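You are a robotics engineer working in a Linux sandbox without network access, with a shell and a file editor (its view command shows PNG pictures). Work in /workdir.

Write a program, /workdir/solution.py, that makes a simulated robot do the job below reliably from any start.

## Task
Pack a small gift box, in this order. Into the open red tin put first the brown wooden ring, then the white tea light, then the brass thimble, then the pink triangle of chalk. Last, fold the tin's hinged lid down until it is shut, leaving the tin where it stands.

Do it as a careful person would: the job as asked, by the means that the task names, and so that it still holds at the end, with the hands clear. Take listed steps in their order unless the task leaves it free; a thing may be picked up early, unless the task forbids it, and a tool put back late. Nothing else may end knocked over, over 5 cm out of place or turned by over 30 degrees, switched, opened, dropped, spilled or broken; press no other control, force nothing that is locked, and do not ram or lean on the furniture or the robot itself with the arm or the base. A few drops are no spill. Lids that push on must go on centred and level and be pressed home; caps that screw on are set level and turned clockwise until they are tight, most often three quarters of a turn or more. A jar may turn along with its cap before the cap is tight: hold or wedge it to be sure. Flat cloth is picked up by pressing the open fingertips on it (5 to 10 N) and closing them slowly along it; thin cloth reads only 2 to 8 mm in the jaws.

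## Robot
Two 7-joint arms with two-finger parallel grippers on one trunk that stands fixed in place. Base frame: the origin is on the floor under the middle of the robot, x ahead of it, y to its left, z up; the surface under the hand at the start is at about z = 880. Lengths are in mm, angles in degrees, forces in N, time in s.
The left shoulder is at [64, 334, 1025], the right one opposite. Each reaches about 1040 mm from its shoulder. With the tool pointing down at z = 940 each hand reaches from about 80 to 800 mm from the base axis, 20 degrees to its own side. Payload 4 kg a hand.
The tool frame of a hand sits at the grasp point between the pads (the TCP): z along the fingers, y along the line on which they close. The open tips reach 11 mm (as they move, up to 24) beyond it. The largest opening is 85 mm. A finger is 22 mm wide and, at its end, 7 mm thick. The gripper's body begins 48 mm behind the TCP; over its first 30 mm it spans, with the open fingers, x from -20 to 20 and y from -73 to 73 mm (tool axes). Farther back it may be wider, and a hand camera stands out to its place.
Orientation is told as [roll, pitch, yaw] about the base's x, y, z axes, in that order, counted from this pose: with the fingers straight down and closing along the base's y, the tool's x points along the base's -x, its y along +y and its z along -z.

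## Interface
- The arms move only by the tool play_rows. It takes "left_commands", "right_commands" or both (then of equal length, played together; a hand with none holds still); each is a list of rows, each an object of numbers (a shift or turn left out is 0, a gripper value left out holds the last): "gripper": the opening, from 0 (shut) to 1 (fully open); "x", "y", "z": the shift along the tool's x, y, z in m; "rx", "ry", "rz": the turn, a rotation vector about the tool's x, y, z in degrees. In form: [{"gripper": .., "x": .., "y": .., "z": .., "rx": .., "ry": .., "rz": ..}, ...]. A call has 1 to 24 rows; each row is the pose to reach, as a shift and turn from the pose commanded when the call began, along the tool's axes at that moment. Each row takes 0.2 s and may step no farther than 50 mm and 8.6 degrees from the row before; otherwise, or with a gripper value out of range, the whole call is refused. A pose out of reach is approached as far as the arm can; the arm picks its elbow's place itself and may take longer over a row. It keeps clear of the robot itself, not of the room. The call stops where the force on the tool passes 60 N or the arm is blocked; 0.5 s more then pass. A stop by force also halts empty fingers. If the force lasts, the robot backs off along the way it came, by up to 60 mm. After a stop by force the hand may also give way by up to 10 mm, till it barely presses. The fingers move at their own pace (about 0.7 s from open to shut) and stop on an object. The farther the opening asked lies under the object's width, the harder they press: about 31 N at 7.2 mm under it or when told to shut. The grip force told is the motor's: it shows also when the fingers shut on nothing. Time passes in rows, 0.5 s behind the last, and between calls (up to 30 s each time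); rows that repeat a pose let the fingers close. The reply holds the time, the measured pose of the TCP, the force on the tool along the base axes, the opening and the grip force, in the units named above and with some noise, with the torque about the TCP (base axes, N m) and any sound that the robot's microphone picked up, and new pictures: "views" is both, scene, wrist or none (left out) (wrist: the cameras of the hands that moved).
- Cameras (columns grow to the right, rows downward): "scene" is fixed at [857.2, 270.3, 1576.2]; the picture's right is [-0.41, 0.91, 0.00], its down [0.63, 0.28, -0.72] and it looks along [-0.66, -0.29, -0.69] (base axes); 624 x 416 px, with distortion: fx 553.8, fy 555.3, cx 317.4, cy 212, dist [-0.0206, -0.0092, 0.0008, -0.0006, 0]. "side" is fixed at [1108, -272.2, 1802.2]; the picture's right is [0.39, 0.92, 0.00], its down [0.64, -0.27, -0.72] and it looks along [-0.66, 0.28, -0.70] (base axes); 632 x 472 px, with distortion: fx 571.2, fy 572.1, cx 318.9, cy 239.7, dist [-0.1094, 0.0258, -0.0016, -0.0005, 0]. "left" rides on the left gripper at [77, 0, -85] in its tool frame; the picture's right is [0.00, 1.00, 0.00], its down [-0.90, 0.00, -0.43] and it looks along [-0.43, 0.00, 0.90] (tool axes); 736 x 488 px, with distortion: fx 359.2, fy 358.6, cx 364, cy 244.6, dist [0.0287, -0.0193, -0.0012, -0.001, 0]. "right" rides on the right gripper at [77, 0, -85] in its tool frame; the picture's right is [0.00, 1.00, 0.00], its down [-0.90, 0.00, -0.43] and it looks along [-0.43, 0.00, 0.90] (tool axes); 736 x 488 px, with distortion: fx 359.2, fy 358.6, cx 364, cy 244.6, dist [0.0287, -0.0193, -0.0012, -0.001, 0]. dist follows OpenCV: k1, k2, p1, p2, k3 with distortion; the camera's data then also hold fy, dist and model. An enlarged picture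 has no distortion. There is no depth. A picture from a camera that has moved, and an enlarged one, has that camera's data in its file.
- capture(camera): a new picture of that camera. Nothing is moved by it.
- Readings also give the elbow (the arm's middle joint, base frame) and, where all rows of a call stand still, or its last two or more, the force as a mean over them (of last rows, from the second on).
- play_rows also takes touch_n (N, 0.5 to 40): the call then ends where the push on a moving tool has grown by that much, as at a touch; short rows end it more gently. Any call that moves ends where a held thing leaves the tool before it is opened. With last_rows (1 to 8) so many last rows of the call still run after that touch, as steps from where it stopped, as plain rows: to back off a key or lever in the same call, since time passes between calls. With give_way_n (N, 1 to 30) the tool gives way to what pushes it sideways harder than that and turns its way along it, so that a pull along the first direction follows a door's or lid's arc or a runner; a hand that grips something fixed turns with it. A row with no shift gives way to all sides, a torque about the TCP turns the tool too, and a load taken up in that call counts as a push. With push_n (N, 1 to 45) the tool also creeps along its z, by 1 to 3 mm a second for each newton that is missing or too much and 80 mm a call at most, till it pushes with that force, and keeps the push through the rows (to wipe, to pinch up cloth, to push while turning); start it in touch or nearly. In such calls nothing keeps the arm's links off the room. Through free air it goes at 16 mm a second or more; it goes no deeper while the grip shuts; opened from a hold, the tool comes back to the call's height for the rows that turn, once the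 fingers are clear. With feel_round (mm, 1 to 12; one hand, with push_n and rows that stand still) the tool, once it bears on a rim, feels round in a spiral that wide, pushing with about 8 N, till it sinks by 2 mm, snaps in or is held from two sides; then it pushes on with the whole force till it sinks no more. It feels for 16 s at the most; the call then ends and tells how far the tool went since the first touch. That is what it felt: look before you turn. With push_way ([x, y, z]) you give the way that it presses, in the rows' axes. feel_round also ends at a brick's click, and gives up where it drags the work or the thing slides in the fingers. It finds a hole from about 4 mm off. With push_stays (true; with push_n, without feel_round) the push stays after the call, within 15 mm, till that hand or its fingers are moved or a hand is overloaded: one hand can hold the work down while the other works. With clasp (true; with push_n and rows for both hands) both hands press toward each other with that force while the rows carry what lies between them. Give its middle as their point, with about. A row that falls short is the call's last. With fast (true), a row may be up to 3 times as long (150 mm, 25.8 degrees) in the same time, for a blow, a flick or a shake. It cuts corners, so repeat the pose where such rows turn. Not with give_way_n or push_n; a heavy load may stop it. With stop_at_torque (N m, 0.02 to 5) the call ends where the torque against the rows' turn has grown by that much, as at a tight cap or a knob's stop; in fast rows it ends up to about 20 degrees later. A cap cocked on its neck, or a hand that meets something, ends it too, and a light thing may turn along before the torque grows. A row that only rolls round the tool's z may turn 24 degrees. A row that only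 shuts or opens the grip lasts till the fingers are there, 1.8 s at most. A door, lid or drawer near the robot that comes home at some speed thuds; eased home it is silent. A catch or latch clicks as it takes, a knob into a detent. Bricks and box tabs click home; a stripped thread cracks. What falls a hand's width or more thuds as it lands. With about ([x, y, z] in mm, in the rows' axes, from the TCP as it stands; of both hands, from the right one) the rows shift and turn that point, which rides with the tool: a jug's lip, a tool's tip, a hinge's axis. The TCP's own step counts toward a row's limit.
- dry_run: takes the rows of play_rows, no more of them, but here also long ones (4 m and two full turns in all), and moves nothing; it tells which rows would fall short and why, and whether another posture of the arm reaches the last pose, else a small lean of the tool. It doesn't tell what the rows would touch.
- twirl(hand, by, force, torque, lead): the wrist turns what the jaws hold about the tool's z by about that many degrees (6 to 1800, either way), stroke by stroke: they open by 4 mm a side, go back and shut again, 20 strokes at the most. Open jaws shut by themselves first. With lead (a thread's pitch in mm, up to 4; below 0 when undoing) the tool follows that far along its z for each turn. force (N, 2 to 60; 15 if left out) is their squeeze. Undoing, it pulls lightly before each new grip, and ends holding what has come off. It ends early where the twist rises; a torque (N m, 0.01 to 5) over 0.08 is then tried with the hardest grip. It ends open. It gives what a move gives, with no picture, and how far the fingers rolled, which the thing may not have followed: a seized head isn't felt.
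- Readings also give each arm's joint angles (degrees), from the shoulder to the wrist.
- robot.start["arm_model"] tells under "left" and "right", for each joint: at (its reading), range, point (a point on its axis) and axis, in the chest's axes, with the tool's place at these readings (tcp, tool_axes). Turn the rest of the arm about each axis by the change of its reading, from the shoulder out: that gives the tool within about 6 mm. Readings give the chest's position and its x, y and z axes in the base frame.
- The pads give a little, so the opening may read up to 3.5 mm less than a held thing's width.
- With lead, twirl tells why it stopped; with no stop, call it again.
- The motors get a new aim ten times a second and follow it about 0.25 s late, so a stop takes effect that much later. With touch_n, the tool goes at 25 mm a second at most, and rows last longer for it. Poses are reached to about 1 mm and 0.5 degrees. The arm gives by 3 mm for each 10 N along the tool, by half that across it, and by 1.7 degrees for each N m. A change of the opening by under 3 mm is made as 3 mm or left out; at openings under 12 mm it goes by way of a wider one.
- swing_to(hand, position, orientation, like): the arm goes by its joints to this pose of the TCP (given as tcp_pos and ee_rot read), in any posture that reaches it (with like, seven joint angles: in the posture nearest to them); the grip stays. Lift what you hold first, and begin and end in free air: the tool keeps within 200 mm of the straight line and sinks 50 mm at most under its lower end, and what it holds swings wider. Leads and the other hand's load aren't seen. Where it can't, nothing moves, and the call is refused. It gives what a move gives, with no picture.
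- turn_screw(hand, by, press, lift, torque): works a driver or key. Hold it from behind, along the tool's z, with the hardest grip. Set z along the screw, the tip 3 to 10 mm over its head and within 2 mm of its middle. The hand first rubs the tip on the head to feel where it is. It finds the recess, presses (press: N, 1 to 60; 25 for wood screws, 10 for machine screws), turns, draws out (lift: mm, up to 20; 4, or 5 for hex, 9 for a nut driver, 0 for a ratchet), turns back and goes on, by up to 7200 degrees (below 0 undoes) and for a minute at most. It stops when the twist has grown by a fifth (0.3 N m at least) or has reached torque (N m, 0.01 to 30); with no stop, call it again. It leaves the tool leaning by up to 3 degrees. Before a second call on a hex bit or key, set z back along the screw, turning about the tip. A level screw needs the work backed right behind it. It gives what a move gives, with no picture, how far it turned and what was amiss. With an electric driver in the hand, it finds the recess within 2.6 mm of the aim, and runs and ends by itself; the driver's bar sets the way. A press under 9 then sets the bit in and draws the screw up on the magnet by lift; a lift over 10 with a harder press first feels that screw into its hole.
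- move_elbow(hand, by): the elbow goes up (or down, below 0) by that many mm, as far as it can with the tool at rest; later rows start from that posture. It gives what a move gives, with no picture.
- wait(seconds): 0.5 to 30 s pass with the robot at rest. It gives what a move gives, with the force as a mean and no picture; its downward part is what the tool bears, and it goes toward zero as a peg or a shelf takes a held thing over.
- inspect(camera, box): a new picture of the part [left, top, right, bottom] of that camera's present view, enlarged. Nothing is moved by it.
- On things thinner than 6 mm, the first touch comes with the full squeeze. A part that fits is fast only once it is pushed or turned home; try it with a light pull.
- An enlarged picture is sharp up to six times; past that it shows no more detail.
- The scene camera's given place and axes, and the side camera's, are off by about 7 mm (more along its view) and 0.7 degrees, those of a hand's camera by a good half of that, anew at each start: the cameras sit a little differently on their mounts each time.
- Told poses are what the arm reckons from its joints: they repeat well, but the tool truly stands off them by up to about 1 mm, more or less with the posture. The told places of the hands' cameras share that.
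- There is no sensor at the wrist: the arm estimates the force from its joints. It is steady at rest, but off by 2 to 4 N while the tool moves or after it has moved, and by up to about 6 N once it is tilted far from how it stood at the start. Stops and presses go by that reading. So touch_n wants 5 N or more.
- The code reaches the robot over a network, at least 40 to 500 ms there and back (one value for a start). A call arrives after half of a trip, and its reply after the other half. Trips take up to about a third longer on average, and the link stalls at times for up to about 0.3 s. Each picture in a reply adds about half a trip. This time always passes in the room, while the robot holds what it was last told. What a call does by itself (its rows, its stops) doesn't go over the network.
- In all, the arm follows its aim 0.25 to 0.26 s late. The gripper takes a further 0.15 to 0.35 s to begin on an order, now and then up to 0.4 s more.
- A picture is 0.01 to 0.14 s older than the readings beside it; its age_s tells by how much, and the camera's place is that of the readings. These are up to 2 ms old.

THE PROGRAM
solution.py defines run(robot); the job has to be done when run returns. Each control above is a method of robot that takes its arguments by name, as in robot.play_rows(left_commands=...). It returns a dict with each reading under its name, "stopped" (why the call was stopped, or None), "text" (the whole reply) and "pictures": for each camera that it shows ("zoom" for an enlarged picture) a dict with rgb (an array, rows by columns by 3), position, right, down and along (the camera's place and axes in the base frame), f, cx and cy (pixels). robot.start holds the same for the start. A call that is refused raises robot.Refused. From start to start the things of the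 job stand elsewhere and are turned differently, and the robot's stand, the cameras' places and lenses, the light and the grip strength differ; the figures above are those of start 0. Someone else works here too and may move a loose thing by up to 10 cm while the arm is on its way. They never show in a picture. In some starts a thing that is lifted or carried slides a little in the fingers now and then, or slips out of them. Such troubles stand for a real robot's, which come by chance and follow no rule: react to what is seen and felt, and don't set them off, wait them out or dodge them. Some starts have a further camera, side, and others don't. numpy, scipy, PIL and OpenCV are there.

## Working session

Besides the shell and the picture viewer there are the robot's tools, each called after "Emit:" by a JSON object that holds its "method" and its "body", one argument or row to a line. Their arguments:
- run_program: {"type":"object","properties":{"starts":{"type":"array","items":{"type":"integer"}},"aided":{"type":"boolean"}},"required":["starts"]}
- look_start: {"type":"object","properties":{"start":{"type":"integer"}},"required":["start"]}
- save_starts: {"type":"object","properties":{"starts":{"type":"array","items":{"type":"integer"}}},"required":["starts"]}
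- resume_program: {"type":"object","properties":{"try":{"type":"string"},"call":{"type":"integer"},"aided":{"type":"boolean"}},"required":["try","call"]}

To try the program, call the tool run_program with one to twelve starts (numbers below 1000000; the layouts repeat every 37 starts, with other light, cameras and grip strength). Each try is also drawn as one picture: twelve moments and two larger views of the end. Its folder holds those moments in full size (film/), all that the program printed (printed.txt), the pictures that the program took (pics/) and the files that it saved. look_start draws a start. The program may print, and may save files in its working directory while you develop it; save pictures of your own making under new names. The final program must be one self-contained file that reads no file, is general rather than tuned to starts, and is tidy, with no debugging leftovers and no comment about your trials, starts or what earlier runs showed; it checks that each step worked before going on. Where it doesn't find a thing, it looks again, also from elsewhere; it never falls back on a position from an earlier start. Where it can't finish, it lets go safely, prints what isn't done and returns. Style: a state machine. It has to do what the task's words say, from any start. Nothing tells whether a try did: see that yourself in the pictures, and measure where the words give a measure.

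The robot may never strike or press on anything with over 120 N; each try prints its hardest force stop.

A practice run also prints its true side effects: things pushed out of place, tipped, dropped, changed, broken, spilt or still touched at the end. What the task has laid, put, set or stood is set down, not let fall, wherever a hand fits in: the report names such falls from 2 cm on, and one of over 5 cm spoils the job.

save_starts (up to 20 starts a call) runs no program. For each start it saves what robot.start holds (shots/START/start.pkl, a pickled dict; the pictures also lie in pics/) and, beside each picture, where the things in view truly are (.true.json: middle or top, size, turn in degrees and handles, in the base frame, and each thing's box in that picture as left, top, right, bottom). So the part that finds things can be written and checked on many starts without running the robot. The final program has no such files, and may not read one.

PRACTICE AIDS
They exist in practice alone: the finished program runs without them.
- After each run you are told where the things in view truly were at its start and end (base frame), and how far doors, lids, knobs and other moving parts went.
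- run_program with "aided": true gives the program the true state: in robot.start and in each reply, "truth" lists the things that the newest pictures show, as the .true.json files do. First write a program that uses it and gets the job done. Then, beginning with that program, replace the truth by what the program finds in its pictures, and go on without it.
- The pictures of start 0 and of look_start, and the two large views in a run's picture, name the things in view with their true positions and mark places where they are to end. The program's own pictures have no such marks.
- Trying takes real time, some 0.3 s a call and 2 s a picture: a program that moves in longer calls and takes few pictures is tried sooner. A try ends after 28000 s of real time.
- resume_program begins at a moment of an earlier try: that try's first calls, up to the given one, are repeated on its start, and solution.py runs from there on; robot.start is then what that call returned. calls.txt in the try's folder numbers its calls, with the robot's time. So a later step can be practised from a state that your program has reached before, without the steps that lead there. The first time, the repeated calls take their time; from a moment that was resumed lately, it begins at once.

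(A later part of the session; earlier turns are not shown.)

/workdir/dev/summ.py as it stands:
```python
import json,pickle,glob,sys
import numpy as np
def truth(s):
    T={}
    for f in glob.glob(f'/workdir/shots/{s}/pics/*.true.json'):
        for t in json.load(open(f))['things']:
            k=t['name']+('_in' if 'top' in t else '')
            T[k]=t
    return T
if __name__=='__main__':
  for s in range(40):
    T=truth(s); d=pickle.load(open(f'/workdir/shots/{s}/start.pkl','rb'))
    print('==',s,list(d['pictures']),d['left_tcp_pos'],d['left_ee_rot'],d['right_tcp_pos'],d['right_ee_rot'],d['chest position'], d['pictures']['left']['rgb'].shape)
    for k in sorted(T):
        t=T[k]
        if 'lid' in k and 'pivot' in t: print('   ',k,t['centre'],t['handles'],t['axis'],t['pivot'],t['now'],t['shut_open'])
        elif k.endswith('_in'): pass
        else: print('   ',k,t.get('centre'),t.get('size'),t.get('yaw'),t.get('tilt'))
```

```bash
cd /workdir/dev; sed -n 800,1180p main.py; cat tail.py; cat build.sh
```

```text
    GIVE_UP = auto()
    RETREAT = auto()
    DONE = auto()


class Packer:
    """The state machine.  Each state is the method of its name, and returns the next state."""

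    MOST_VISITS = 12                     # to one state, for one step of the job
    HOVER = 40.0                         # over a grasp
    PRESSES = (8.0, 18.0, 30.0, 44.0)    # N, on the lid, for one try after the other

    def __init__(self, robot):
        self.robot = robot
        self.arm, self.idle = Arm(robot, 'left'), Arm(robot, 'right')
        self.scene = Scene()
        self.packed = []
        self.shut = False
        self.presses = 0
        self.tints = {}                  # the table's, as each camera sees it
        self.mistaken = []               # places at which a closer look did not show the thing
        self.taken = None                # the grasp of the thing in the hand
        self.target = None               # the pose that the hand is about to go down to
        self.level = FLOOR               # on which the last thing was set down

    def run(self):
        state, visits = State.PREPARE, Counter()
        while state is not State.DONE:
            visits[state, len(self.packed)] += 1
            if visits[state, len(self.packed)] > self.MOST_VISITS:
                state = State.GIVE_UP
            try:
                state = getattr(self, state.name.lower())()
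            except (Trouble, self.robot.Refused) as trouble:
                print(f'{state.name}: {trouble}')
                state = State.DONE if state in (State.GIVE_UP, State.RETREAT) else State.RECOVER
        left = [f'the {kind.name} is not in the tin' for kind in ORDER if kind not in self.packed]
        left += [] if self.shut else ['the lid is not shut']
        print('Not done: ' + '; '.join(left) if left else 'All four things are in the tin, and its lid is shut.')

    # ---- helpers

    @property
    def kind(self):
        """The thing whose turn it is."""
        return ORDER[len(self.packed)]

    def travel(self, goal, least_z=0.0, arm=None):
        """Takes the hand to the goal, or as near over it as a route may go; slowly where it is tight."""
        arm = arm or self.arm
        balls = arm.balls()
        path = self.scene.route(arm.side, arm.pose, goal, balls, least_z)
        arm.move(path, np.clip(self.scene.clearance(path[1:], balls), 6, 40))

    def view_from(self, eyes, target):
        """A view of the target from the first of the eyes that the arm can get to, or None."""
        pose = self.scene.vantage(self.arm.side, self.arm.pose, eyes, target, self.arm.gap)
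        if pose is None:
            return None
        self.travel(pose, min(pose[2], TABLE + 120))
        return self.arm.view()

    def fixed_views(self):
        for camera in ('scene', 'side'):
            if camera in self.robot.start['pictures']:
                yield camera, View(self.robot.capture(camera=camera)['pictures'][camera])

    def sighting(self, view, camera, kind, near=None):
        """The thing as this view shows it, or None.  With near, it is looked for only at that spot."""
        if self.tints.get(camera) is None:
            self.tints[camera] = view.table_tint(self.scene.tin.xy)
            if self.tints[camera] is None:
                return None
        likeness, tin = view.likeness(kind, self.tints[camera]), self.scene.tin
        guesses = [near] if near else [Spot(kind, xy, base=FLOOR if tin.holds(xy) else TABLE)
                                       for xy in view.guesses(kind, likeness, tin.xy)]
        best, best_score = None, SURE
        for guess in guesses:
            spot, score = view.match(likeness, guess)
            doubted = any(k is kind and np.linalg.norm(spot.xy - xy) < 30 for k, xy in self.mistaken)
            if score > best_score and (near or not doubted):
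                best, best_score = spot, score
        return best

    def note(self, view, camera):
        """Enters the things still to pack that the view shows.  Far cameras only fill gaps."""
        for kind in ORDER[len(self.packed):]:
            known = self.scene.spots.get(kind)
            if known is None or camera in SIDES:
                spot = (known and self.sighting(view, camera, kind, known)) or self.sighting(view, camera, kind)
                if spot:
                    self.scene.spots[kind] = spot

    def refit_tin(self, view):
        """Follows the tin if the view shows it well; tells whether it did."""
        tin, explained = view.fit_tin(self.scene.tin)
        if explained > 0.55:
            self.scene.tin = tin
        return explained > 0.55

    def look_into_tin(self, offset=(0, 0)):
        tin = self.scene.tin
        eyes = at_height(np.tile(tin.place(np.add(offset, (-6, 0))), (3, 1)), TABLE + np.array([230, 270, 310]))
        view = self.view_from(eyes, at_height(tin.xy, FLOOR))
        if view is None or not self.refit_tin(view):
            raise Trouble('the tin is not seen well')
        return view

    def let_go(self, gap):
        self.arm.grip(gap)
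        self.arm.load, self.taken = np.zeros((0, 3)), None

    def rise(self, margin=ROUTE_MARGIN):
        """Goes straight up until the hand is clear of everything."""
        lift = self.scene.lift_needed(self.arm.pose, self.arm.balls(), margin)
        if lift > 1:
            self.arm.go(raised(self.arm.pose, lift), 10)

    # ---- states

    def prepare(self):
        for arm in (self.idle, self.arm):
            if arm.gap < OPEN - 3:
                arm.grip(OPEN)
        self.park(self.idle)
        return State.FIND_TIN

    def park(self, arm):
        self.travel(PARK * (1, SIDES[arm.side], 1, 1, 1, SIDES[arm.side]), TABLE + 200, arm)

    def find_tin(self):
        self.scene.tin = None
        for x, y, lean in ((330, 30, 5), (420, 30, 15), (330, -150, 10), (330, 220, 10)):
            self.travel(np.array([x, y * SIDES[self.arm.side], TABLE + 330, lean, 0, 0.0]), TABLE + 230)
            view = self.arm.view()
            self.scene.tin = view.find_tin()
            if self.scene.tin:
                self.note(view, self.arm.side)
                return State.CALIBRATE
        for _, view in self.fixed_views():
            self.scene.tin = self.scene.tin or view.find_tin()
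        return State.CALIBRATE if self.scene.tin else State.GIVE_UP

    def calibrate(self):
        """Looks at the tin from several sides, which tells both its place and the camera's mount."""
        tin, sign = self.scene.tin, SIDES[self.arm.side]
        target, views = at_height(tin.xy, RIM), []
        for bearing, reach, height in ((180, 210, 380), (180, 100, 290), (270, 110, 290), (345, 100, 300)):
            eyes = at_height(tin.xy + reach * heading(sign * (bearing - np.array([0, 20, 40]))), TABLE + height)
            views.append(self.view_from(eyes, target))
        views = [view for view in views if view]
        self.arm.mount, self.scene.tin = calibrate(views, tin)
        for view in views:
            self.note(view, self.arm.side)
        return State.CHOOSE

    def change_arm(self):
        self.arm.grip(OPEN)
        self.park(self.arm)
        self.arm, self.idle = self.idle, self.arm
        return State.CALIBRATE if self.arm.mount is None else State.CHOOSE

    def choose(self):
        if len(self.packed) == len(ORDER):
            return State.FOLD_LID
        spot = self.scene.spots.get(self.kind)
        if spot is None:
            return State.SEARCH
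        if self.scene.tin.holds(spot.xy):
            self.level = spot.base
            return State.CHECK_PACKED
        return State.APPROACH

    def search(self):
        """Looks for the thing whose turn it is: with the fixed cameras, then from all round the tin."""
        for camera, view in self.fixed_views():
            self.note(view, camera)
        tin = self.scene.tin
        self.arm.grip(OPEN)
        for uv in ((-150, 0), (0, 0), (-100, 150), (60, 150), (130, 0), (60, -150), (-100, -150)):
            if self.kind in self.scene.spots:
                break
            target = tin.place(uv)
            eyes = at_height(target - [(0, 0), (60, 0), (120, 0)], TABLE + 310)
            view = self.view_from(eyes, at_height(target, TABLE))
            if view:
                self.note(view, self.arm.side)
        if self.kind not in self.scene.spots:
            self.mistaken.clear()
            print(f'SEARCH: the {self.kind.name} was not found')
        return State.CHOOSE

    def approach(self):
        """Hovers over the thing and looks again, until it lies where the grasp expects it."""
        kind, spot = self.kind, self.scene.spots[self.kind]
        own, other = (self.scene.grasp(arm.side, arm.pose, spot) for arm in (self.arm, self.idle))
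        if other and (own is None or other.cost + 40 < own.cost):
            return State.CHANGE_ARM
        if own is None:
            self.mistaken.append((kind, self.scene.spots.pop(kind).xy))
            raise Trouble(f'no hand can get at the {kind.name}')
        self.rise()
        if abs(self.arm.gap - own.opening) > 3:
            self.arm.grip(own.opening)
        self.travel(raised(own.pose, self.HOVER), TABLE + 65)
        view = self.arm.view()
        del self.scene.spots[kind]
        seen = self.sighting(view, self.arm.side, kind, spot)
        if seen:
            self.scene.spots[kind] = seen
        self.note(view, self.arm.side)
        if seen is None:
            self.mistaken.append((kind, spot.xy))
            return State.CHOOSE
        self.taken = self.scene.grasp(self.arm.side, self.arm.pose, seen)
        if self.taken is None or self.taken.opening != own.opening:
            return State.APPROACH
        near = np.abs(self.taken.pose - own.pose).max() < 5
        return State.GRASP if near else State.APPROACH

    def grasp(self):
        """Feels for the table beside the thing, makes sure that it is still there, and lifts it."""
        arm, kind, grasp = self.arm, self.kind, self.taken
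        spot = self.scene.spots[kind]
        free = carried(grasp.pose, tip_corners(arm.gap))[:, 2].min() - spot.base
        error = arm.lower(raised(grasp.pose, -free), 4)
        if error > 4:
            raise Trouble(f'a finger came down on something by the {kind.name}')
        pose = raised(grasp.pose, error)
        arm.go(pose, 4)
        seen = self.sighting(arm.view(), arm.side, kind, spot)
        if seen is None or np.linalg.norm(seen.xy - spot.xy) > 5:
            raise Trouble(f'the {kind.name} is no longer between the fingers')
        arm.grip(kind.width - 7)
        if not arm.squeezing or abs(arm.gap - kind.width) > 5:
            arm.grip(grasp.opening)
            raise Trouble(f'the fingers did not get the {kind.name}')
        points = at_height(np.vstack([spot.outline(kind.foot), spot.outline(kind.foot / 2)[::3]]), spot.base)
        arm.load = in_tool(grasp.pose, points)
        del self.scene.spots[kind]
        arm.go(raised(pose, 22), 8)
        return State.CARRY

    def carry(self):
        """Brings the thing over its place in the tin, low over the table, and checks the tin from there."""
        arm = self.arm
        for _ in range(2):
            self.target, self.level = self.scene.placement(arm.side, self.kind, arm.load, self.taken.pose[3])
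            self.travel(raised(self.target, RIM + ROUTE_MARGIN - self.level))
            if not arm.squeezing:
                raise Trouble(f'the {self.kind.name} slipped out')
            if self.tin_stayed(arm.view()):
                return State.SET_DOWN
        raise Trouble('the tin is not where it was')

    def tin_stayed(self, view):
        tin, explained = view.fit_tin(self.scene.tin)
        if explained > 0.55 and np.linalg.norm(tin.xy - self.scene.tin.xy) > 3.5:
            self.scene.tin = tin
            return False
        return True

    def set_down(self):
        arm, kind = self.arm, self.kind
        error = arm.lower(self.target, 5)
        if not arm.squeezing:
            raise Trouble(f'the {kind.name} slipped out')
        if error > 5:
            raise Trouble(f'the {kind.name} met something {error:.0f} mm over its place')
        middle = carried(arm.pose, arm.load).mean(0)
        corner = carried(arm.pose, arm.load)[0] - middle
        self.scene.spots[kind] = Spot(kind, middle[:2], np.degrees(np.arctan2(corner[1], corner[0])), self.level)
        self.let_go(kind.width + RELEASE)
        arm.go(raised(arm.pose, RIM + ROUTE_MARGIN + 5 - self.level), 8)
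        return State.CHECK_PACKED

    def check_packed(self):
        """Looks into the tin: the thing has to lie in it."""
        kind, expected = self.kind, self.scene.spots.pop(self.kind)
        for offset in ((0, 0), (-10, 25), (-10, -25)):
            view = self.look_into_tin(offset)
            for other in self.packed:
                known = self.scene.spots[other]
                self.scene.spots[other] = self.sighting(view, self.arm.side, other, known) or known
            seen = self.sighting(view, self.arm.side, kind, expected) or self.sighting(view, self.arm.side, kind)
            if seen:
                self.scene.spots[kind] = seen
                if not self.scene.tin.holds(seen.xy):
                    break
                self.packed.append(kind)
                self.note(view, self.arm.side)
                return State.MAKE_ROOM if kind is RING else State.CHOOSE
        raise Trouble(f'the {kind.name} is not seen in the tin')

    def make_room(self):
        """Slides the ring to the end of the tin, where the open hand cannot set it down."""
        arm, ring = self.arm, self.scene.spots[RING]
        poses = self.scene.nudge(arm.side, ring)
        if poses is not None:
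            arm.grip(0)
            self.travel(raised(poses[0], RIM + ROUTE_MARGIN - FLOOR))
            if arm.lower(poses[0], 0) < 3:
                arm.follow(interpolate([arm.pose, poses[1]]), 3, touch_n=TOUCH)
                arm.go(poses[1] - np.r_[4 * heading(self.scene.tin.yaw + 90), 0, 0, 0, 0], 4)
            arm.go(raised(arm.pose, RIM + ROUTE_MARGIN - FLOOR), 10)
            self.scene.spots[RING] = self.sighting(self.look_into_tin(), arm.side, RING) or ring
        return State.CHOOSE

    def fold_lid(self):
        arm = self.arm
        path = self.scene.fold(arm.side)
        if path is None:
            if self.scene.fold(self.idle.side) is None:
                raise Trouble('no hand can get behind the lid')
            return State.CHANGE_ARM
        arm.grip(0)
        self.travel(path[0])
        arm.lower(path[0], 0)
        arm.clicked = False
        if arm.follow(path, 4, touch_n=TOUCH + 2) and arm.pose[2] > path[-1, 2] + 15:
            raise Trouble('the lid resists')
        self.scene.tin = replace(self.scene.tin, lid=6)
        return State.PRESS_LID

    def press_lid(self):
        """Presses the lid home, harder for each try, until its catch clicks."""
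        arm = self.arm
        start = arm.pose
        for force in self.PRESSES[min(self.presses, len(self.PRESSES) - 1):]:
            arm.follow(interpolate([arm.pose, raised(start, -32)]), 1.5, touch_n=min(force, 40))
            if arm.clicked:
                break
        self.presses += 1
        arm.go(raised(start, 30), 10)
        return State.CHECK_LID

    def check_lid(self):
        tin = self.scene.tin
        self.arm.grip(OPEN)
        eyes = at_height(tin.place([(-190, 0), (-150, 0), (-110, 0)]), TABLE + 230)
        view = self.view_from(eyes, at_height(tin.xy, RIM))
        fits = [view.fit_tin(replace(tin, lid=lid)) for lid in (0, 20, 50, 90)] if view else []
        tin, explained = max(fits, key=lambda fit: fit[1], default=(tin, 0))
        if explained < 0.55:
            raise Trouble('the tin is not seen well')
        self.scene.tin, self.shut = tin, tin.lid < 2
        return State.RETREAT if self.shut else State.FOLD_LID

    def recover(self):
        """Gets the hand clear, and takes up the job again from what is seen."""
        arm = self.arm
        if len(arm.load) and not arm.squeezing:
            arm.load = np.zeros((0, 3))
        self.rise()
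        if len(arm.load):
            return State.CARRY
        if self.scene.tin is None or arm.mount is None:
            return State.FIND_TIN
        return State.CHOOSE

    def give_up(self):
        """Sets down what the hand holds, where it was taken from."""
        if len(self.arm.load):
            grasp = self.taken
            self.travel(raised(grasp.pose, self.HOVER))
            self.arm.lower(grasp.pose, 4)
            self.let_go(grasp.opening)
        return State.RETREAT

    def retreat(self):
        self.rise()
        self.arm.grip(OPEN)
        self.park(self.arm)
        return State.DONE


def run(robot):
    Packer(robot).run()


# ======================= development only =======================
import pickle as _pk
_N={RING:'cedar ring',TEA_LIGHT:'tea light',THIMBLE:'thimble',CHALK:'tailors chalk'}
_G={'n':0,'state':'','truth':None,'t':0,'P':None}
_log=open('log.txt','w')
def _p(*a): print(f"{_G['t']:6.1f}",*a,file=_log,flush=True)
np.set_printoptions(precision=1,suppress=True,linewidth=200)
def _tr(r):
    t=r.get('truth')
    if t is not None: _G['truth']=t.get('things',t) if isinstance(t,dict) else t
class _R:
    def __init__(s,r): s.r=r; s.start=r.start; s.Refused=r.Refused
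    def capture(s,camera):
        r=s.r.capture(camera=camera); _tr(r); P=_G['P']; a=P.arm
        _pk.dump({'pic':r['pictures'][camera],'truth':_G['truth'],'cam':camera,'state':_G['state'],'pose':a.pose,'gap':a.gap,'load':a.load,'mount':a.mount,
                  'tin':None if P.scene.tin is None else vars(P.scene.tin),'tint':P.tints.get(camera),'npacked':len(P.packed),
                  'spots':{k.name:(v.xy,v.yaw,v.base) for k,v in P.scene.spots.items()}},open(f"s{_G['n']:03d}_{_G['state']}_{camera}.pkl",'wb'))
        _p('   pic',_G['n'],camera); _G['n']+=1
        return r
    def play_rows(s,**k):
        r=s.r.play_rows(**k); _tr(r); _G['t']=r['t']; h='left' if 'left_commands' in k else 'right'
        heard=[l for l in r['text'].splitlines() if 'heard' in l]
        _p('  ',h[0],len(k[h+'_commands']),{a:b for a,b in k.items() if 'comm' not in a} or '',r[h+'_tcp_pos'],r[h+'_ee_rot'],'F',r[h+'_force'],'gap',r[h+'_finger_gap'],r[h+'_grip_force'],'j',np.round(r[h+'_joint angles']).astype(int),r['stopped'] or '',heard or '')
        return r
    def __getattr__(s,n): return getattr(s.r,n)
def _wrap(name):
    f=getattr(Packer,name)
    def g(self):
        _G['state']=name; _p(name.upper(),len(self.packed),'tin',None if self.scene.tin is None else np.array(list(vars(self.scene.tin).values())))
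        return f(self)
    setattr(Packer,name,g)
for _s in State:
    if _s is not State.DONE: _wrap(_s.name.lower())
_sight=Packer.sighting; _match=View.match; _fit=View.fit_tin
def _m(self,l,g):
    r=_match(self,l,g); _G['sc'].append(round(r[1],2)); return r
View.match=_m
def _f(self,g,o=None):
    r=_fit(self,g,o)
    if o is None: _p('     fit',np.array(list(vars(r[0]).values())),round(r[1],2))
    return r
View.fit_tin=_f
def _s2(self,view,camera,kind,near=None):
    _G['sc']=[]; r=_sight(self,view,camera,kind,near)
    t=[x for x in _G['truth'] or [] if x['name']==_N[kind]]
    if r is not None or near is not None: _p('     see',kind.name,'near' if near else '',None if r is None else (r.xy,round(r.yaw)),_G['sc'],(t[0]['centre'],t[0]['tilt']) if t else '')
    if CHEAT and t and r is None:
        yaw=t[0]['yaw']+90; xy=np.array(t[0]['centre'][:2],float)-(0 if kind.round else 6.7*heading(yaw))
        if (near is None and self.scene.tin.holds(xy)) or (near is not None and np.linalg.norm(near.xy-xy)<12):
            return Spot(kind,xy,yaw,round(t[0]['foot_top_z'][0]))
    return r
Packer.sighting=_s2
def run(robot):
    _tr(robot.start); P=Packer(_R(robot)); _G['P']=P; P.run()
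#!/bin/bash
# build.sh dev|cheat|final
cd /workdir/dev
case $1 in
 final) cp main.py ../solution.py;;
 cheat) (cat main.py; echo "CHEAT=True"; cat tail.py) > ../solution.py;;
 *) (cat main.py; echo "CHEAT=False"; cat tail.py) > ../solution.py;;
esac
python -m py_compile ../solution.py && echo ok
```

```bash
cd /workdir/dev; cat data.py t5.py; cat crops.py | head -50; ls; ls /workdir; ls /workdir/runs 2>/dev/null | tail -20
```

```text
from crops import *
from tsee import mkview
from summ import truth
import os
def old():
    M=pickle.load(open('/workdir/dev/mounts.pkl','rb'))
    for d in sorted(glob.glob('/workdir/runs/007_*')):
        c=truth(int(d.split('start')[1]))['red hinged tin']['centre']; tin=Tin(c[0],c[1],0,92)
        for h in SIDES:
            tt=None
            for f in sorted(glob.glob(f'{d}/snap*{h}_*.pkl')):
                s=pickle.load(open(f,'rb')); v=mkview(s,h,M[d,h])
                if tt is None: tt=v.table_tint(tin.xy)
                s['state']=f.split('_')[-1][:-4]; s['load']=[]; s['npacked']=0
                yield f,s,v,tin,tt
def new(pat):
    for f in sorted(glob.glob(f'/workdir/runs/{pat}/s0*.pkl')):
        s,v=load(f)
        if s['tin'] is None or s['cam'] not in SIDES or s['mount'] is None or s['tint'] is None: continue
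        yield f,s,v,Tin(**s['tin']),s['tint']
def fixed(n=40):
    for st in range(n):
        d=pickle.load(open(f'/workdir/shots/{st}/start.pkl','rb')); T=truth(st); c=T['red hinged tin']['centre']; tin=Tin(c[0],c[1],0,92)
        for cam in ('scene','side'):
            if cam in d['pictures']:
                import json
                v=View(d['pictures'][cam]); tr=json.load(open(glob.glob(f'/workdir/shots/{st}/pics/*{cam}.true.json')[0]))['things']
                yield f'shots/{st}/{cam}',{'truth':tr,'state':cam,'load':[],'npacked':0},v,tin,v.table_tint(tin.xy)
def visible(v,sp,tin):
    p=v.pixels(sp.hull()); h,w=v.hidden.shape
    if p.min()<0 or p[:,0].max()>w or p[:,1].max()>h or ((sp.hull()-v.eye)@v.axes[:,2]).min()<20: return 0
    m=filled((h,w),p); occ=v.hidden.copy()
    if not tin.holds(sp.xy):
        for hull in tin.hulls():
            if np.linalg.norm(hull.mean(0)[:2]-v.eye[:2])<np.linalg.norm(sp.xy-v.eye[:2])+30: occ|=filled((h,w),v.pixels(hull))
    return 1-(m&occ).sum()/max(m.sum(),1)
from data import *
import itertools,sys
np.set_printoptions(precision=2,suppress=True,linewidth=220)
E={};B=[];MISS=[]
src=itertools.chain(*[{'old':old,'fixed':fixed}[a]() if a in('old','fixed') else new(a) for a in sys.argv[1:]])
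for f,s,v,tin,tt in src:
    if len(s['load']) or s['state']=='check_lid': continue
    v.table=tt
    for k in ORDER:
        sp=tspot(s,k); R=[v.match(g) for g in v.guesses(k,tin)]
        tol=25 if s['state'] in('scene','side') else 12
        B+=[(round(float(sc),2),k.name,f[-34:],tin.local(r.xy).round()) for r,sc in R if sc>0.4 and (sp is None or np.linalg.norm(r.xy-sp.xy)>tol)]
        if sp is None or visible(v,sp,tin)<0.97: continue
        if tin.holds(sp.xy):
            if s['state'] not in('check_packed','make_room'): continue
            if k is RING and s['npacked']==3: continue
        g=max([x for x in R if np.linalg.norm(x[0].xy-sp.xy)<tol],key=lambda x:x[1],default=(None,0))
        r,sc=v.match(replace(sp,xy=sp.xy+(3,-2),base=TABLE if not tin.holds(sp.xy) else sp.base))
        d=np.linalg.norm(at_height(sp.xy,880)-v.eye)
        ctx='tin' if tin.holds(sp.xy) else s['state'] if s['state'] in('grasp','scene','side') else 'hover' if d<230 else 'far'
        E.setdefault((k.name,ctx),[]).append(np.r_[sc,g[1],r.xy-sp.xy,0 if k.round else wrap(r.yaw-sp.yaw,120)])
        if sc<0.55 and ctx in('tin','grasp','hover'): MISS.append((f[-36:],k.name,round(float(sc),2)))
for key in sorted(E):
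    A=np.array(E[key]); print(f'{key[0][-8:]:9s}{key[1]:6s}{len(A):4d} near',np.percentile(A[:,0],[0,10,50]),'glob',np.percentile(A[:,1],[0,10,50]),'err',A[A[:,0]>.5,2:].mean(0),A[A[:,0]>.5,2:].std(0),np.abs(A[A[:,0]>.5,2:]).max(0))
for b in sorted(B,key=lambda b:-b[0])[:14]: print(b)
print(MISS[:12])
import sys,pickle,glob; sys.path.insert(0,'/workdir/dev')
from main import *
NAMES={RING:'cedar ring',TEA_LIGHT:'tea light',THIMBLE:'thimble',CHALK:'tailors chalk'}
def load(f):
    s=pickle.load(open(f,'rb'))
    if s['cam'] in SIDES:
        b=np.vstack([finger_balls(s['gap']),np.c_[s['load'],np.full(len(s['load']),7)]]); cover=np.c_[carried(s['pose'],b[:,:3]),b[:,3]]
        v=View(s['pic'],np.zeros(6) if s['mount'] is None else s['mount'],cover)
    else: v=View(s['pic'])
    return s,v
def tspot(s,kind):
    t=[x for x in s['truth'] or [] if x['name']==NAMES[kind]]
    if not t: return None
    t=t[0]; yaw=t['yaw']+90
    return Spot(kind,np.array(t['centre'][:2],float)-(0 if kind.round else 6.7*heading(yaw)),yaw,t['foot_top_z'][0])
if __name__=='__main__':
    np.set_printoptions(precision=2,suppress=True,linewidth=200)
    ims=[]
    for kind in ORDER:
        A=[]
        for f in sorted(glob.glob('/workdir/runs/009_*/s*check_packed*.pkl')):
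            s,v=load(f); sp=tspot(s,kind); tin=Tin(**s['tin'])
            if sp is None or not tin.holds(sp.xy): continue
            im,xy=v.plan(v.rgb,sp.xy,sp.top,60,0.5); d=sp.distance(xy)
            m=(d<(-4 if kind is not THIMBLE else -5))&((d>-14)|(kind is not RING))
            A.append(np.r_[np.median(tint(im)[m],0)-s['tint'],np.median(tint(im)[(d>2)&(d<6)],0)-s['tint'],np.median(im[m],0)])
            if kind is THIMBLE: print('   side',np.median(tint(im)[(d>-3)&(d<-1)],0)-s['tint']); ims.append(cv2.resize(np.clip(im*2.5,0,255).astype(np.uint8)[20:-20,20:-20],(240,240)))
        print(kind.name); print(np.array(A)[:8])
    cv2.imwrite('m1.png',np.hstack(ims)[:,:,::-1])
base.py
build.sh
col.py
collect.py
crops.py
cstat.py
data.py
m1.png
m2.png
main.py
mo.py
mont.py
mounts.pkl
ov.py
pix.pkl
summ.py
t2.py
t3.py
t4.py
t5.py
tail.py
tinfit.py
tlay.py
tplan.py
tsee.py
__pycache__
dev
pics
runs
shots
solution.py
start0
004_start0
005_start0
006_start2
007_start1
007_start12
007_start14
007_start16
007_start20
007_start25
007_start28
007_start3
007_start4
007_start6
007_start8
007_start9
008_start0
009_start0
009_start1
009_start14
009_start3
```

```bash
cd /workdir/dev; cat ../runs/009_start1/log.txt | cut -c1-230 | head -150; ls ../runs/009_start1
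```

```text
   0.0 PREPARE 0 tin None
   2.6    r 10  [229.1, -450.5, 1210.4] [0.2, -0.2, -60.1] F [-0.2, 2.2, -1.0] gap 85.2 0.0 j [-68 -14 -21  87  -5 106 167]  
   2.6 FIND_TIN 0 tin None
   3.9    l 3  [329.6, 29.5, 1210.0] [0.0, -5.0, -0.1] F [1.2, 0.2, -1.0] gap 85.2 0.1 j [ 48  11  -5  64   5 102 129]  
   3.9    pic 0 left
   3.9      see brown wooden ring  (array([ 234.5, -150.7]), 0) [0.62] ([237.0, -154.0, 885.0], 0)
   3.9      see pink chalk  (array([362. ,  51.3]), 7) [0.86, 0.48, 0.39] ([364.0, 40.0, 883.0], 0)
   3.9 CALIBRATE 0 tin [446.5 -44.7  -0.2  91.8]
   8.8    l 3  [338.5, -43.0, 1207.1] [-0.4, -19.9, 0.3] F [0.6, 1.9, -0.4] gap 85.2 0.0 j [ 59  14  -8  64  20  93 116]  
   8.8    pic 1 left
  11.6    l 5  [436.8, -46.0, 1099.4] [0.2, -10.1, -0.2] F [0.8, 1.0, -0.5] gap 85.2 0.2 j [ 46  26  -5  64  10  84 129]  
  11.6    pic 2 left
  15.2    l 13  [446.5, -64.2, 1100.3] [-0.2, -10.1, 90.2] F [0.6, 0.5, 0.4] gap 85.2 0.0 j [ 52  42  11  35   0 110  46]  
  15.2    pic 3 left
  17.3    l 5  [485.9, -14.7, 1097.7] [15.2, -0.2, 119.9] F [-0.3, -1.0, -2.1] gap 85.2 0.1 j [ 35  40  11  41 -21 107  29]  
  17.3    pic 4 left
  17.3      see brown wooden ring near None [0.0] ([237.0, -154.0, 885.0], 0)
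  17.3      see pink chalk near (array([366.5,  46.3]), 7) [0.87] ([364.0, 40.0, 883.0], 0)
  17.3      see brown wooden ring near None [0.0] ([237.0, -154.0, 885.0], 0)
  17.3      see pink chalk near (array([371. ,  46.3]), 2) [0.72] ([364.0, 40.0, 883.0], 0)
  17.3      see brown wooden ring near None [0.17] ([237.0, -154.0, 885.0], 0)
  17.3      see white tea light  (array([643.7, 403.6]), 0) [0.61, 0.6, 0.46] ([552.0, -46.0, 887.0], 0)
  17.3      see pink chalk near (array([367. ,  45.8]), 7) [0.79] ([364.0, 40.0, 883.0], 0)
  17.3      see brown wooden ring near (array([ 240. , -153.5]), -51) [0.69] ([237.0, -154.0, 885.0], 0)
  17.3      see white tea light near None [0.0] ([552.0, -46.0, 887.0], 0)
  17.3      see white tea light  (array([553.2, -44.9]), 0) [0.87, 0.5, 0.46] ([552.0, -46.0, 887.0], 0)
  17.3      see pink chalk near (array([367.5,  46.3]), 7) [0.88] ([364.0, 40.0, 883.0], 0)
  17.3 CHOOSE 0 tin [450.7 -48.9   0.1  91.8]
  17.3 APPROACH 0 tin [450.7 -48.9   0.1  91.8]
  19.8    l 1  [485.8, -15.0, 1097.5] [15.2, -0.2, 119.8] F [-0.4, -1.0, -2.1] gap 62.4 0.0 j [ 35  40  11  41 -21 107  29]  
  25.0    l 22  [388.3, -70.2, 971.6] [9.2, -0.1, 80.4] F [0.4, -0.5, -0.7] gap 62.4 0.0 j [50 37  4 68 -8 82 55]  
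  28.4    l 14  [240.2, -152.9, 943.6] [-0.3, -0.2, 20.0] F [0.5, 1.2, -0.3] gap 62.4 0.0 j [ 64  33 -10  81   6  66  86]  
  28.4    pic 5 left
  28.4      see brown wooden ring near (array([ 237.5, -153.5]), -51) [0.72] ([237.0, -154.0, 885.0], 0)
  28.4      see brown wooden ring near (array([ 237.5, -153.5]), -51) [0.72] ([237.0, -154.0, 885.0], 0)
  28.4      see white tea light near None [0.0] ([552.0, -46.0, 887.0], 0)
  28.4      see brass thimble  (array([ 335.7, -151.9]), 0) [0.55] ([335.0, -153.0, 890.0], 0)
  28.4      see pink chalk near None [0.0] ([364.0, 40.0, 883.0], 0)
  28.4 APPROACH 0 tin [450.7 -48.9   0.1  91.8]
  30.1    l 2  [237.2, -153.4, 944.0] [0.1, -0.1, 10.1] F [0.2, 0.3, -0.7] gap 62.4 0.0 j [ 62  33 -12  81   8  67  94]  
  30.1    pic 6 left
  30.1      see brown wooden ring near (array([ 237.5, -153.5]), -51) [0.75] ([237.0, -154.0, 885.0], 0)
  30.1      see brown wooden ring near (array([ 237.5, -153.5]), -51) [0.75] ([237.0, -154.0, 885.0], 0)
  30.1      see white tea light near None [0.0] ([552.0, -46.0, 887.0], 0)
  30.1      see brass thimble near None [0.54] ([335.0, -153.0, 890.0], 0)
  30.1      see pink chalk near None [0.0] ([364.0, 40.0, 883.0], 0)
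  30.1 GRASP 0 tin [450.7 -48.9   0.1  91.8]
  32.8    l 8 {'touch_n': 6.0} [238.1, -153.3, 909.1] [0.1, 0.2, 9.7] F [-0.6, 0.0, 0.5] gap 62.4 0.0 j [ 62  36 -13  84   8  62  94]  
  35.5    l 8 {'touch_n': 6.0} [237.5, -154.0, 898.4] [0.0, 0.2, 10.3] F [0.3, 0.5, 1.2] gap 62.4 0.1 j [ 62  36 -12  84   8  60  93] stopped in row 8 (left hand): the force on the tool changed by as much as was asked; the command
  36.7    l 2  [237.4, -153.0, 904.1] [0.2, -0.3, 9.8] F [1.4, 1.1, -1.5] gap 62.4 0.0 j [ 62  36 -12  84   9  61  93]  
  36.7    pic 7 left
  36.7      see brown wooden ring near (array([ 237.5, -154. ]), -51) [0.69] ([237.0, -154.0, 885.0], 0)
  38.9    l 1  [237.4, -152.9, 903.9] [0.2, -0.3, 9.8] F [1.4, 1.1, -1.3] gap 47.3 37.5 j [ 62  36 -12  84   9  61  93]  
  41.0    l 3  [237.5, -153.1, 925.6] [-0.2, 0.1, 10.3] F [0.3, 0.5, -0.7] gap 47.3 37.4 j [ 62  34 -13  83   8  64  94]  
  41.0 CARRY 0 tin [450.7 -48.9   0.1  91.8]
  45.3    l 17  [437.3, -41.6, 978.7] [8.2, 0.2, 0.0] F [0.0, 0.1, -1.5] gap 47.3 37.3 j [ 41  38 -12  66  13  84 126]  
  45.3    pic 8 left
  45.3      fit [451.4 -49.5   0.2  91. ] 0.94
  45.3 SET_DOWN 0 tin [450.7 -48.9   0.1  91.8]
  46.5    l 1  [435.7, -41.0, 979.3] [7.7, -0.1, 0.0] F [-0.2, 0.4, -1.1] gap 47.3 36.9 j [ 41  38 -12  67  13  82 126]  
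  49.8    l 13 {'touch_n': 6.0} [436.8, -40.6, 922.1] [8.2, 0.2, 0.0] F [1.1, 0.6, -0.6] gap 47.3 36.9 j [ 41  41 -13  72  14  75 125]  
  52.4    l 9 {'touch_n': 6.0} [436.1, -40.3, 910.6] [7.8, 0.0, 0.0] F [1.4, -0.5, 0.3] gap 47.3 36.8 j [ 41  41 -13  74  14  73 124] stopped in row 9 (left hand): the force on the tool changed by as much as was asked; the command
  54.0    l 1  [436.1, -40.4, 910.6] [7.8, 0.0, 0.0] F [1.4, -1.0, -0.3] gap 52.3 0.1 j [ 41  41 -13  74  14  73 124]  
  56.7    l 10  [435.6, -40.6, 983.4] [7.7, 0.0, 0.0] F [0.3, -0.4, -1.6] gap 52.3 0.2 j [ 40  38 -14  66  13  83 126]  
  56.7 CHECK_PACKED 0 tin [450.7 -48.9   0.1  91.8]
  61.1    l 18  [429.2, 9.5, 1013.4] [-0.3, 10.0, 105.0] F [0.2, 0.9, -1.7] gap 52.3 0.1 j [41 20  5 88 -9 64 42]  
  61.1    pic 9 left
  61.1      fit [450.7 -48.2   0.3  92.2] 0.85
  61.1      see brown wooden ring near None [0.09] ([436.0, -39.0, 889.0], 0)
  61.1      see white tea light near None [0.0] ([552.0, -46.0, 887.0], 0)
  61.1      see brass thimble near None [0.23] ([335.0, -153.0, 890.0], 0)
  61.1      see pink chalk near None [0.54] ([364.0, 40.0, 883.0], 0)
  61.1 MAKE_ROOM 1 tin [450.7 -48.2   0.3  92.2]
  63.0    l 1  [429.1, 9.4, 1013.2] [-0.3, 9.9, 105.0] F [1.0, 1.1, -1.7] gap 0.0 26.9 j [41 20  5 88 -9 64 42]  
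  67.2    l 17  [436.2, -72.1, 979.2] [-5.9, 0.1, 0.4] F [0.8, 1.0, -1.9] gap 0.0 27.0 j [ 34  34 -19  74   7  69 128]  
  70.5    l 13 {'touch_n': 6.0} [436.2, -72.5, 923.4] [-5.8, 0.1, 0.4] F [0.5, 0.6, 0.1] gap 0.0 27.6 j [ 34  37 -17  80   7  61 128]  
  72.5    l 7 {'touch_n': 6.0} [436.0, -72.0, 911.2] [-6.2, -0.1, 0.4] F [0.6, 0.2, -1.5] gap 0.0 27.7 j [ 34  38 -17  81   8  58 128]  
  75.6    l 12 {'touch_n': 6.0} [436.2, -42.1, 911.6] [-0.1, -0.3, 0.2] F [0.7, -2.1, 1.4] gap 0.0 27.4 j [ 36  37 -15  81  11  63 127]  
  76.7    l 2  [436.4, -44.9, 909.8] [0.2, 0.4, 0.2] F [-0.1, 0.1, -0.9] gap 0.0 27.9 j [ 36  38 -16  79  10  64 127]  
  78.8    l 7  [435.1, -45.1, 978.1] [0.2, 0.4, 0.2] F [0.9, 0.3, -1.8] gap 0.0 27.6 j [ 35  34 -17  73  10  74 128]  
  82.5    l 15  [445.3, 13.3, 1012.8] [-0.2, 9.9, 90.0] F [-0.4, 0.5, -2.2] gap 0.0 27.6 j [ 36  23   3  84 -10  67  60]  
  82.5    pic 10 left
  82.5      fit [450.9 -46.6  -0.2  91.4] 0.72
  82.5 CHOOSE 1 tin [450.9 -46.6  -0.2  91.4]
  82.5 APPROACH 1 tin [450.9 -46.6  -0.2  91.4]
  84.7    l 1  [445.3, 13.5, 1012.9] [-0.2, 10.0, 89.9] F [-0.6, 0.7, -2.2] gap 54.0 0.0 j [ 36  23   3  84 -10  67  60]  
  90.0    l 22  [527.9, -29.3, 1078.0] [0.7, 3.8, 171.2] F [0.0, 0.8, 0.5] gap 54.0 0.0 j [ 46  38  19  48 -11  92 -23]  
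  92.7    l 10  [557.0, -44.9, 957.3] [0.1, -14.0, -159.9] F [-0.2, 0.1, -0.7] gap 54.0 0.1 j [ 36  57  17  34 -25 100 -48]  
  92.7    pic 11 left
  92.7      see white tea light near (array([553.5, -45. ]), 210) [0.87] ([552.0, -46.0, 887.0], 0)
  92.7      see white tea light near (array([553.5, -45. ]), 210) [0.87] ([552.0, -46.0, 887.0], 0)
  92.7      see brass thimble near None [0.0] ([335.0, -153.0, 890.0], 0)
  92.7      see pink chalk near None [0.47] ([364.0, 40.0, 883.0], 0)
  92.7 APPROACH 1 tin [450.9 -46.6  -0.2  91.4]
  94.4    l 2  [558.8, -41.7, 946.8] [-0.1, -14.1, -149.9] F [-1.9, 0.1, -1.9] gap 54.0 0.1 j [ 37  55  21  40 -28  95 -54]  
  94.4    pic 12 left
  94.4      see white tea light near (array([553. , -45.5]), 210) [0.87] ([552.0, -46.0, 887.0], 0)
  94.4      see white tea light near (array([553. , -45.5]), 210) [0.87] ([552.0, -46.0, 887.0], 0)
  94.4      see brass thimble near None [0.0] ([335.0, -153.0, 890.0], 0)
  94.4      see pink chalk near (array([366.6,  46.2]), 246) [0.82] ([364.0, 40.0, 883.0], 0)
  94.4 APPROACH 1 tin [450.9 -46.6  -0.2  91.4]
  96.0    l 2  [555.7, -41.7, 946.6] [0.0, -14.2, -140.1] F [0.9, 0.3, -1.7] gap 54.0 0.1 j [ 38  52  22  46 -30  91 -61]  
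  96.0    pic 13 left
  96.0      see white tea light near (array([552.5, -45. ]), 210) [0.88] ([552.0, -46.0, 887.0], 0)
  96.0      see white tea light near (array([552.5, -45. ]), 210) [0.88] ([552.0, -46.0, 887.0], 0)
  96.0      see brass thimble near None [0.0] ([335.0, -153.0, 890.0], 0)
  96.0      see pink chalk near (array([366.1,  45.7]), 248) [0.87] ([364.0, 40.0, 883.0], 0)
  96.0 GRASP 1 tin [450.9 -46.6  -0.2  91.4]
  97.4    l 1  [557.7, -42.4, 946.6] [0.2, -13.7, -140.2] F [0.9, -0.1, -1.7] gap 54.0 0.1 j [ 38  52  22  46 -30  90 -61]  
  99.6    l 8 {'touch_n': 6.0} [556.6, -40.6, 914.4] [0.0, -14.1, -139.9] F [-0.6, 0.1, -1.0] gap 54.0 0.0 j [ 38  53  22  50 -30  86 -60]  
 102.4    l 9 {'touch_n': 6.0} [556.4, -41.5, 902.2] [0.0, -14.1, -139.9] F [-0.6, 0.8, -0.4] gap 54.0 0.2 j [ 38  54  21  52 -30  84 -59] stopped in row 9 (left hand): the force on the tool changed by as much as was asked; the co
 103.5    l 2  [556.2, -41.5, 907.8] [0.1, -14.1, -139.9] F [-0.3, 0.6, -2.9] gap 54.0 0.1 j [ 38  53  21  51 -30  85 -60]  
 103.5    pic 14 left
 103.5      see white tea light near (array([551.5, -46. ]), 210) [0.79] ([552.0, -46.0, 887.0], 0)
 105.8    l 1  [556.1, -41.5, 907.4] [0.0, -14.1, -139.9] F [-0.1, 0.6, -3.0] gap 36.7 22.2 j [ 38  53  21  51 -30  85 -60]  
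 107.0    l 3  [557.6, -41.4, 930.1] [-0.4, -13.9, -140.3] F [0.2, -0.3, -3.2] gap 36.7 21.9 j [ 38  53  22  47 -29  89 -61]  
 107.0 CARRY 1 tin [450.9 -46.6  -0.2  91.4]
 112.4    l 22  [522.4, -49.6, 1095.9] [-5.5, 9.4, 141.1] F [-1.0, 1.0, -0.2] gap 36.5 20.6 j [49 34 15 51 -3 86  1]  
 117.5    l 22  [474.6, -62.9, 1090.1] [-14.0, -9.5, 31.6] F [0.6, 1.7, -1.0] gap 36.5 21.3 j [42 25 -8 69 11 71 99]  
 119.5    l 7  [460.6, -64.8, 1065.5] [-16.6, -19.1, 5.3] F [-0.4, 2.3, -0.1] gap 36.5 20.3 j [ 37  18 -13  86  12  51 123]  
 119.5    pic 15 left
 119.5      fit [450.3 -46.7  -0.2  92.2] 0.9
 119.5 SET_DOWN 1 tin [450.9 -46.6  -0.2  91.4]
 125.1    l 22 {'touch_n': 6.0} [460.8, -65.3, 967.4] [-17.0, -19.2, 5.5] F [-1.0, 1.5, 0.1] gap 36.5 21.0 j [ 38  24 -11  98  16  34 118]  
 128.3    l 9 {'touch_n': 6.0} [461.1, -65.7, 928.1] [-17.0, -19.2, 5.5] F [-1.3, 1.1, -0.6] gap 36.5 21.3 j [ 40  27 -10 102  19  28 115]  
 131.1    l 9 {'touch_n': 6.0} [461.7, -65.6, 915.3] [-17.0, -19.2, 5.5] F [-1.4, 0.8, -0.8] gap 36.5 20.7 j [ 40  28  -9 103  20  26 114] stopped in row 9 (left hand): the force on the tool changed by as much as was asked; the co
 132.4    l 1  [461.8, -65.6, 915.3] [-17.0, -19.2, 5.5] F [-1.3, 0.8, -0.7] gap 43.7 0.1 j [ 40  28  -9 103  20  26 114]  
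 135.8    l 10  [461.3, -65.6, 987.1] [-17.0, -19.2, 5.5] F [-0.8, 0.8, -0.2] gap 43.7 0.1 j [ 37  22 -14  96  16  38 118]  
 135.8 CHECK_PACKED 1 tin [450.9 -46.6  -0.2  91.4]
 140.1    l 18  [428.8, 12.2, 1014.3] [0.0, 10.0, 105.2] F [-0.6, 1.3, -1.6] gap 43.7 0.1 j [40 20  4 89 -9 64 42]  
 140.1    pic 16 left
 140.1      fit [450.8 -46.3   0.   92.1] 0.68
 140.1      see brown wooden ring near None [0.02] ([433.0, -10.0, 889.0], 0)
 140.1      see white tea light near None [0.09] ([467.0, -72.0, 891.0], 0)
 140.1      see brass thimble near None [0.17] ([335.0, -153.0, 890.0], 0)
 140.1      see pink chalk near None [0.26] ([364.0, 40.0, 883.0], 0)
 140.1 CHOOSE 2 tin [450.8 -46.3   0.   92.1]
 140.1 APPROACH 2 tin [450.8 -46.3   0.   92.1]
 142.0    l 1  [428.8, 12.9, 1013.1] [0.0, 10.0, 105.0] F [-0.4, 1.3, -1.7] gap 34.3 0.0 j [40 20  4 89 -9 64 43]  
 147.1    l 22  [342.9, -144.5, 949.9] [-0.1, -17.5, 82.5] F [0.9, 0.2, 0.7] gap 34.3 0.1 j [66 49  4 51  7 94 34]  
 148.1    l 1  [333.6, -160.8, 950.1] [0.0, -19.7, 79.9] F [1.0, 0.3, 1.5] gap 34.3 0.0 j [68 52  4 45  8 99 35]  
 148.1    pic 17 left
 148.1      see brass thimble near (array([ 335.5, -152.5]), 195) [0.6] ([335.0, -153.0, 890.0], 0)
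 148.1      see brass thimble near (array([ 335.5, -152.5]), 195) [0.6] ([335.0, -153.0, 890.0], 0)
 148.1      see pink chalk near (array([367.6,  47.2]), 248) [0.85] ([364.0, 40.0, 883.0], 0)
 148.1 APPROACH 2 tin [450.8 -46.3   0.   92.1]
 149.7    l 2  [332.5, -160.3, 950.5] [0.2, -19.7, 70.2] F [0.8, 0.0, 0.7] gap 34.3 0.1 j [69 50  2 49 11 96 42]  
 149.7    pic 18 left
 149.7      see brass thimble near (array([ 335., -153.]), 195) [0.59] ([335.0, -153.0, 890.0], 0)
 149.7      see brass thimble near (array([ 335., -153.]), 195) [0.59] ([335.0, -153.0, 890.0], 0)
calls.txt
film
film.png
log.txt
pics
printed.txt
s000_find_tin_left.pkl
s001_calibrate_left.pkl
s002_calibrate_left.pkl
s003_calibrate_left.pkl
s004_calibrate_left.pkl
s005_approach_left.pkl
s006_approach_left.pkl
s007_grasp_left.pkl
s008_carry_left.pkl
s009_check_packed_left.pkl
s010_make_room_left.pkl
s011_approach_left.pkl
s012_approach_left.pkl
s013_approach_left.pkl
s014_grasp_left.pkl
s015_carry_left.pkl
s016_check_packed_left.pkl
s017_approach_left.pkl
s018_approach_left.pkl
s019_grasp_left.pkl
s020_carry_left.pkl
s021_check_packed_left.pkl
s022_approach_left.pkl
s023_grasp_left.pkl
s024_carry_left.pkl
s025_check_packed_left.pkl
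s026_check_lid_left.pkl
solution.py
```

```bash
cd /workdir/dev; time python t5.py old '009_*' fixed
```

```text
 thimble far    116 near [0.4  0.59 0.67] glob [0.4  0.58 0.67] err [0.02 0.23 0.  ] [0.85 1.22 0.  ] [3.21 4.78 0.  ]
 thimble grasp    6 near [0.54 0.55 0.62] glob [0.53 0.54 0.63] err [ 0.22 -0.11  0.  ] [0.36 1.32 0.  ] [0.55 2.28 0.  ]
 thimble hover   29 near [0.59 0.63 0.7 ] glob [0.59 0.63 0.7 ] err [0.51 0.36 0.  ] [0.76 1.01 0.  ] [2.22 2.54 0.  ]
 thimble scene   39 near [0.35 0.53 0.6 ] glob [0.41 0.54 0.61] err [ 0.69 -3.04  0.  ] [8.02 8.78 0.  ] [13.71 18.5   0.  ]
 thimble side    39 near [0.35 0.45 0.57] glob [0.35 0.45 0.57] err [-1.54  0.57  0.  ] [5.58 6.15 0.  ] [12.76 13.11  0.  ]
 thimble tin      8 near [0.58 0.61 0.65] glob [0.58 0.61 0.64] err [0.19 0.41 0.  ] [0.52 1.08 0.  ] [0.94 1.7  0.  ]
den ring far     90 near [0.5  0.77 0.83] glob [0.5  0.76 0.82] err [-0.   -0.25  0.  ] [0.8 1.1 0. ] [1.89 4.25 0.  ]
den ring grasp    4 near [0.65 0.66 0.69] glob [0.65 0.66 0.69] err [ 0.87 -0.08  0.  ] [0.35 0.62 0.  ] [1.41 1.13 0.  ]
den ring hover   20 near [0.14 0.79 0.83] glob [0.   0.79 0.83] err [ 0.4  -0.13  0.  ] [0.69 0.6  0.  ] [1.51 1.49 0.  ]
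den ring scene   39 near [0.05 0.64 0.83] glob [0.   0.79 0.83] err [ 0.85 -3.53  0.  ] [8.59 8.8  0.  ] [15.76 18.5   0.  ]
den ring side    37 near [0.29 0.77 0.83] glob [0.29 0.77 0.83] err [-1.42  1.66  0.  ] [5.33 5.89 0.  ] [13.1 11.   0. ]
den ring tin     16 near [0.73 0.78 0.8 ] glob [0.73 0.78 0.8 ] err [-0.45 -0.71  0.  ] [0.48 1.01 0.  ] [1.36 2.82 0.  ]
nk chalk far     87 near [0.62 0.85 0.91] glob [0.62 0.85 0.91] err [-0.18  0.18  0.45] [1.24 1.08 0.82] [3.2  2.77 1.5 ]
nk chalk grasp    4 near [0.91 0.92 0.95] glob [0.91 0.92 0.94] err [ 0.1   0.32 -0.38] [0.6  0.94 0.65] [0.86 1.44 1.5 ]
nk chalk hover   12 near [0.92 0.93 0.94] glob [0.92 0.93 0.94] err [ 0.18 -0.04  0.25] [0.74 0.9  0.56] [1.74 1.4  1.5 ]
nk chalk scene   39 near [0.48 0.75 0.85] glob [0.   0.79 0.85] err [ 0.58 -3.31 -0.17] [7.51 8.86 2.38] [13.36 18.36 14.  ]
nk chalk side    38 near [0.73 0.76 0.81] glob [0.73 0.76 0.81] err [-1.35  1.41  0.08] [5.71 6.67 1.09] [13.15 14.04  3.  ]
nk chalk tin      4 near [0.96 0.96 0.98] glob [0.93 0.94 0.95] err [ 0.15 -0.    0.75] [0.67 1.16 0.75] [1.19 1.96 1.5 ]
ea light far     88 near [0.3  0.94 0.97] glob [0.   0.94 0.97] err [-0.46  0.45  0.  ] [1.18 1.09 0.  ] [4.55 3.25 0.  ]
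ea light grasp    4 near [0.83 0.85 0.92] glob [0.83 0.85 0.92] err [1.58 0.04 0.  ] [1.53 0.85 0.  ] [3.15 1.12 0.  ]
ea light hover   19 near [0.95 0.96 0.98] glob [0.95 0.96 0.98] err [ 0.5  -0.28  0.  ] [2.49 1.4  0.  ] [7.66 4.14 0.  ]
ea light scene   40 near [0.45 0.77 0.93] glob [0.   0.86 0.93] err [ 0.48 -2.42  0.  ] [7.92 8.97 0.  ] [13.47 18.5   0.  ]
ea light side    37 near [0.68 0.88 0.92] glob [0.68 0.88 0.93] err [-1.62  1.28  0.  ] [5.18 6.94 0.  ] [13.41 13.82  0.  ]
ea light tin     12 near [0.98 0.99 0.99] glob [0.98 0.99 0.99] err [ 0.29 -0.24  0.  ] [1.01 1.14 0.  ] [1.4  2.39 0.  ]
(0.92, 'white tea light', 'shots/8/scene', array([-180.,  213.]))
(0.87, 'white tea light', '/009_start3/s019_approach_left.pkl', array([ 19., 349.]))
(0.87, 'white tea light', 'shots/18/scene', array([-70., -57.]))
(0.85, 'white tea light', '/009_start1/s018_approach_left.pkl', array([106., 299.]))
(0.81, 'pink chalk', 'shots/8/scene', array([-220.,   13.]))
(0.78, 'brown wooden ring', 's/007_start6/snap_09_left_near.pkl', array([-161.,   72.]))
(0.77, 'pink chalk', '009_start14/s018_approach_left.pkl', array([159.,  -1.]))
(0.77, 'brown wooden ring', 'shots/17/scene', array([-96., -34.]))
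(0.75, 'white tea light', '/007_start20/snap_03_right_cal.pkl', array([-406., -260.]))
(0.75, 'pink chalk', '/009_start1/s012_approach_left.pkl', array([-46.,  45.]))
(0.75, 'pink chalk', '/009_start1/s013_approach_left.pkl', array([-35.,  32.]))
(0.75, 'white tea light', 'shots/13/scene', array([ 397., -205.]))
(0.74, 'white tea light', '/007_start28/snap_03_right_cal.pkl', array([-412., -257.]))
(0.74, 'pink chalk', '/009_start3/s019_approach_left.pkl', array([-202.,  177.]))
[('uns/007_start6/snap_09_left_near.pkl', 'brown wooden ring', 0.14), ('/runs/009_start1/s019_grasp_left.pkl', 'brass thimble', 0.54)]
real	0m44.953s
user	0m44.284s
sys	0m1.784s
```

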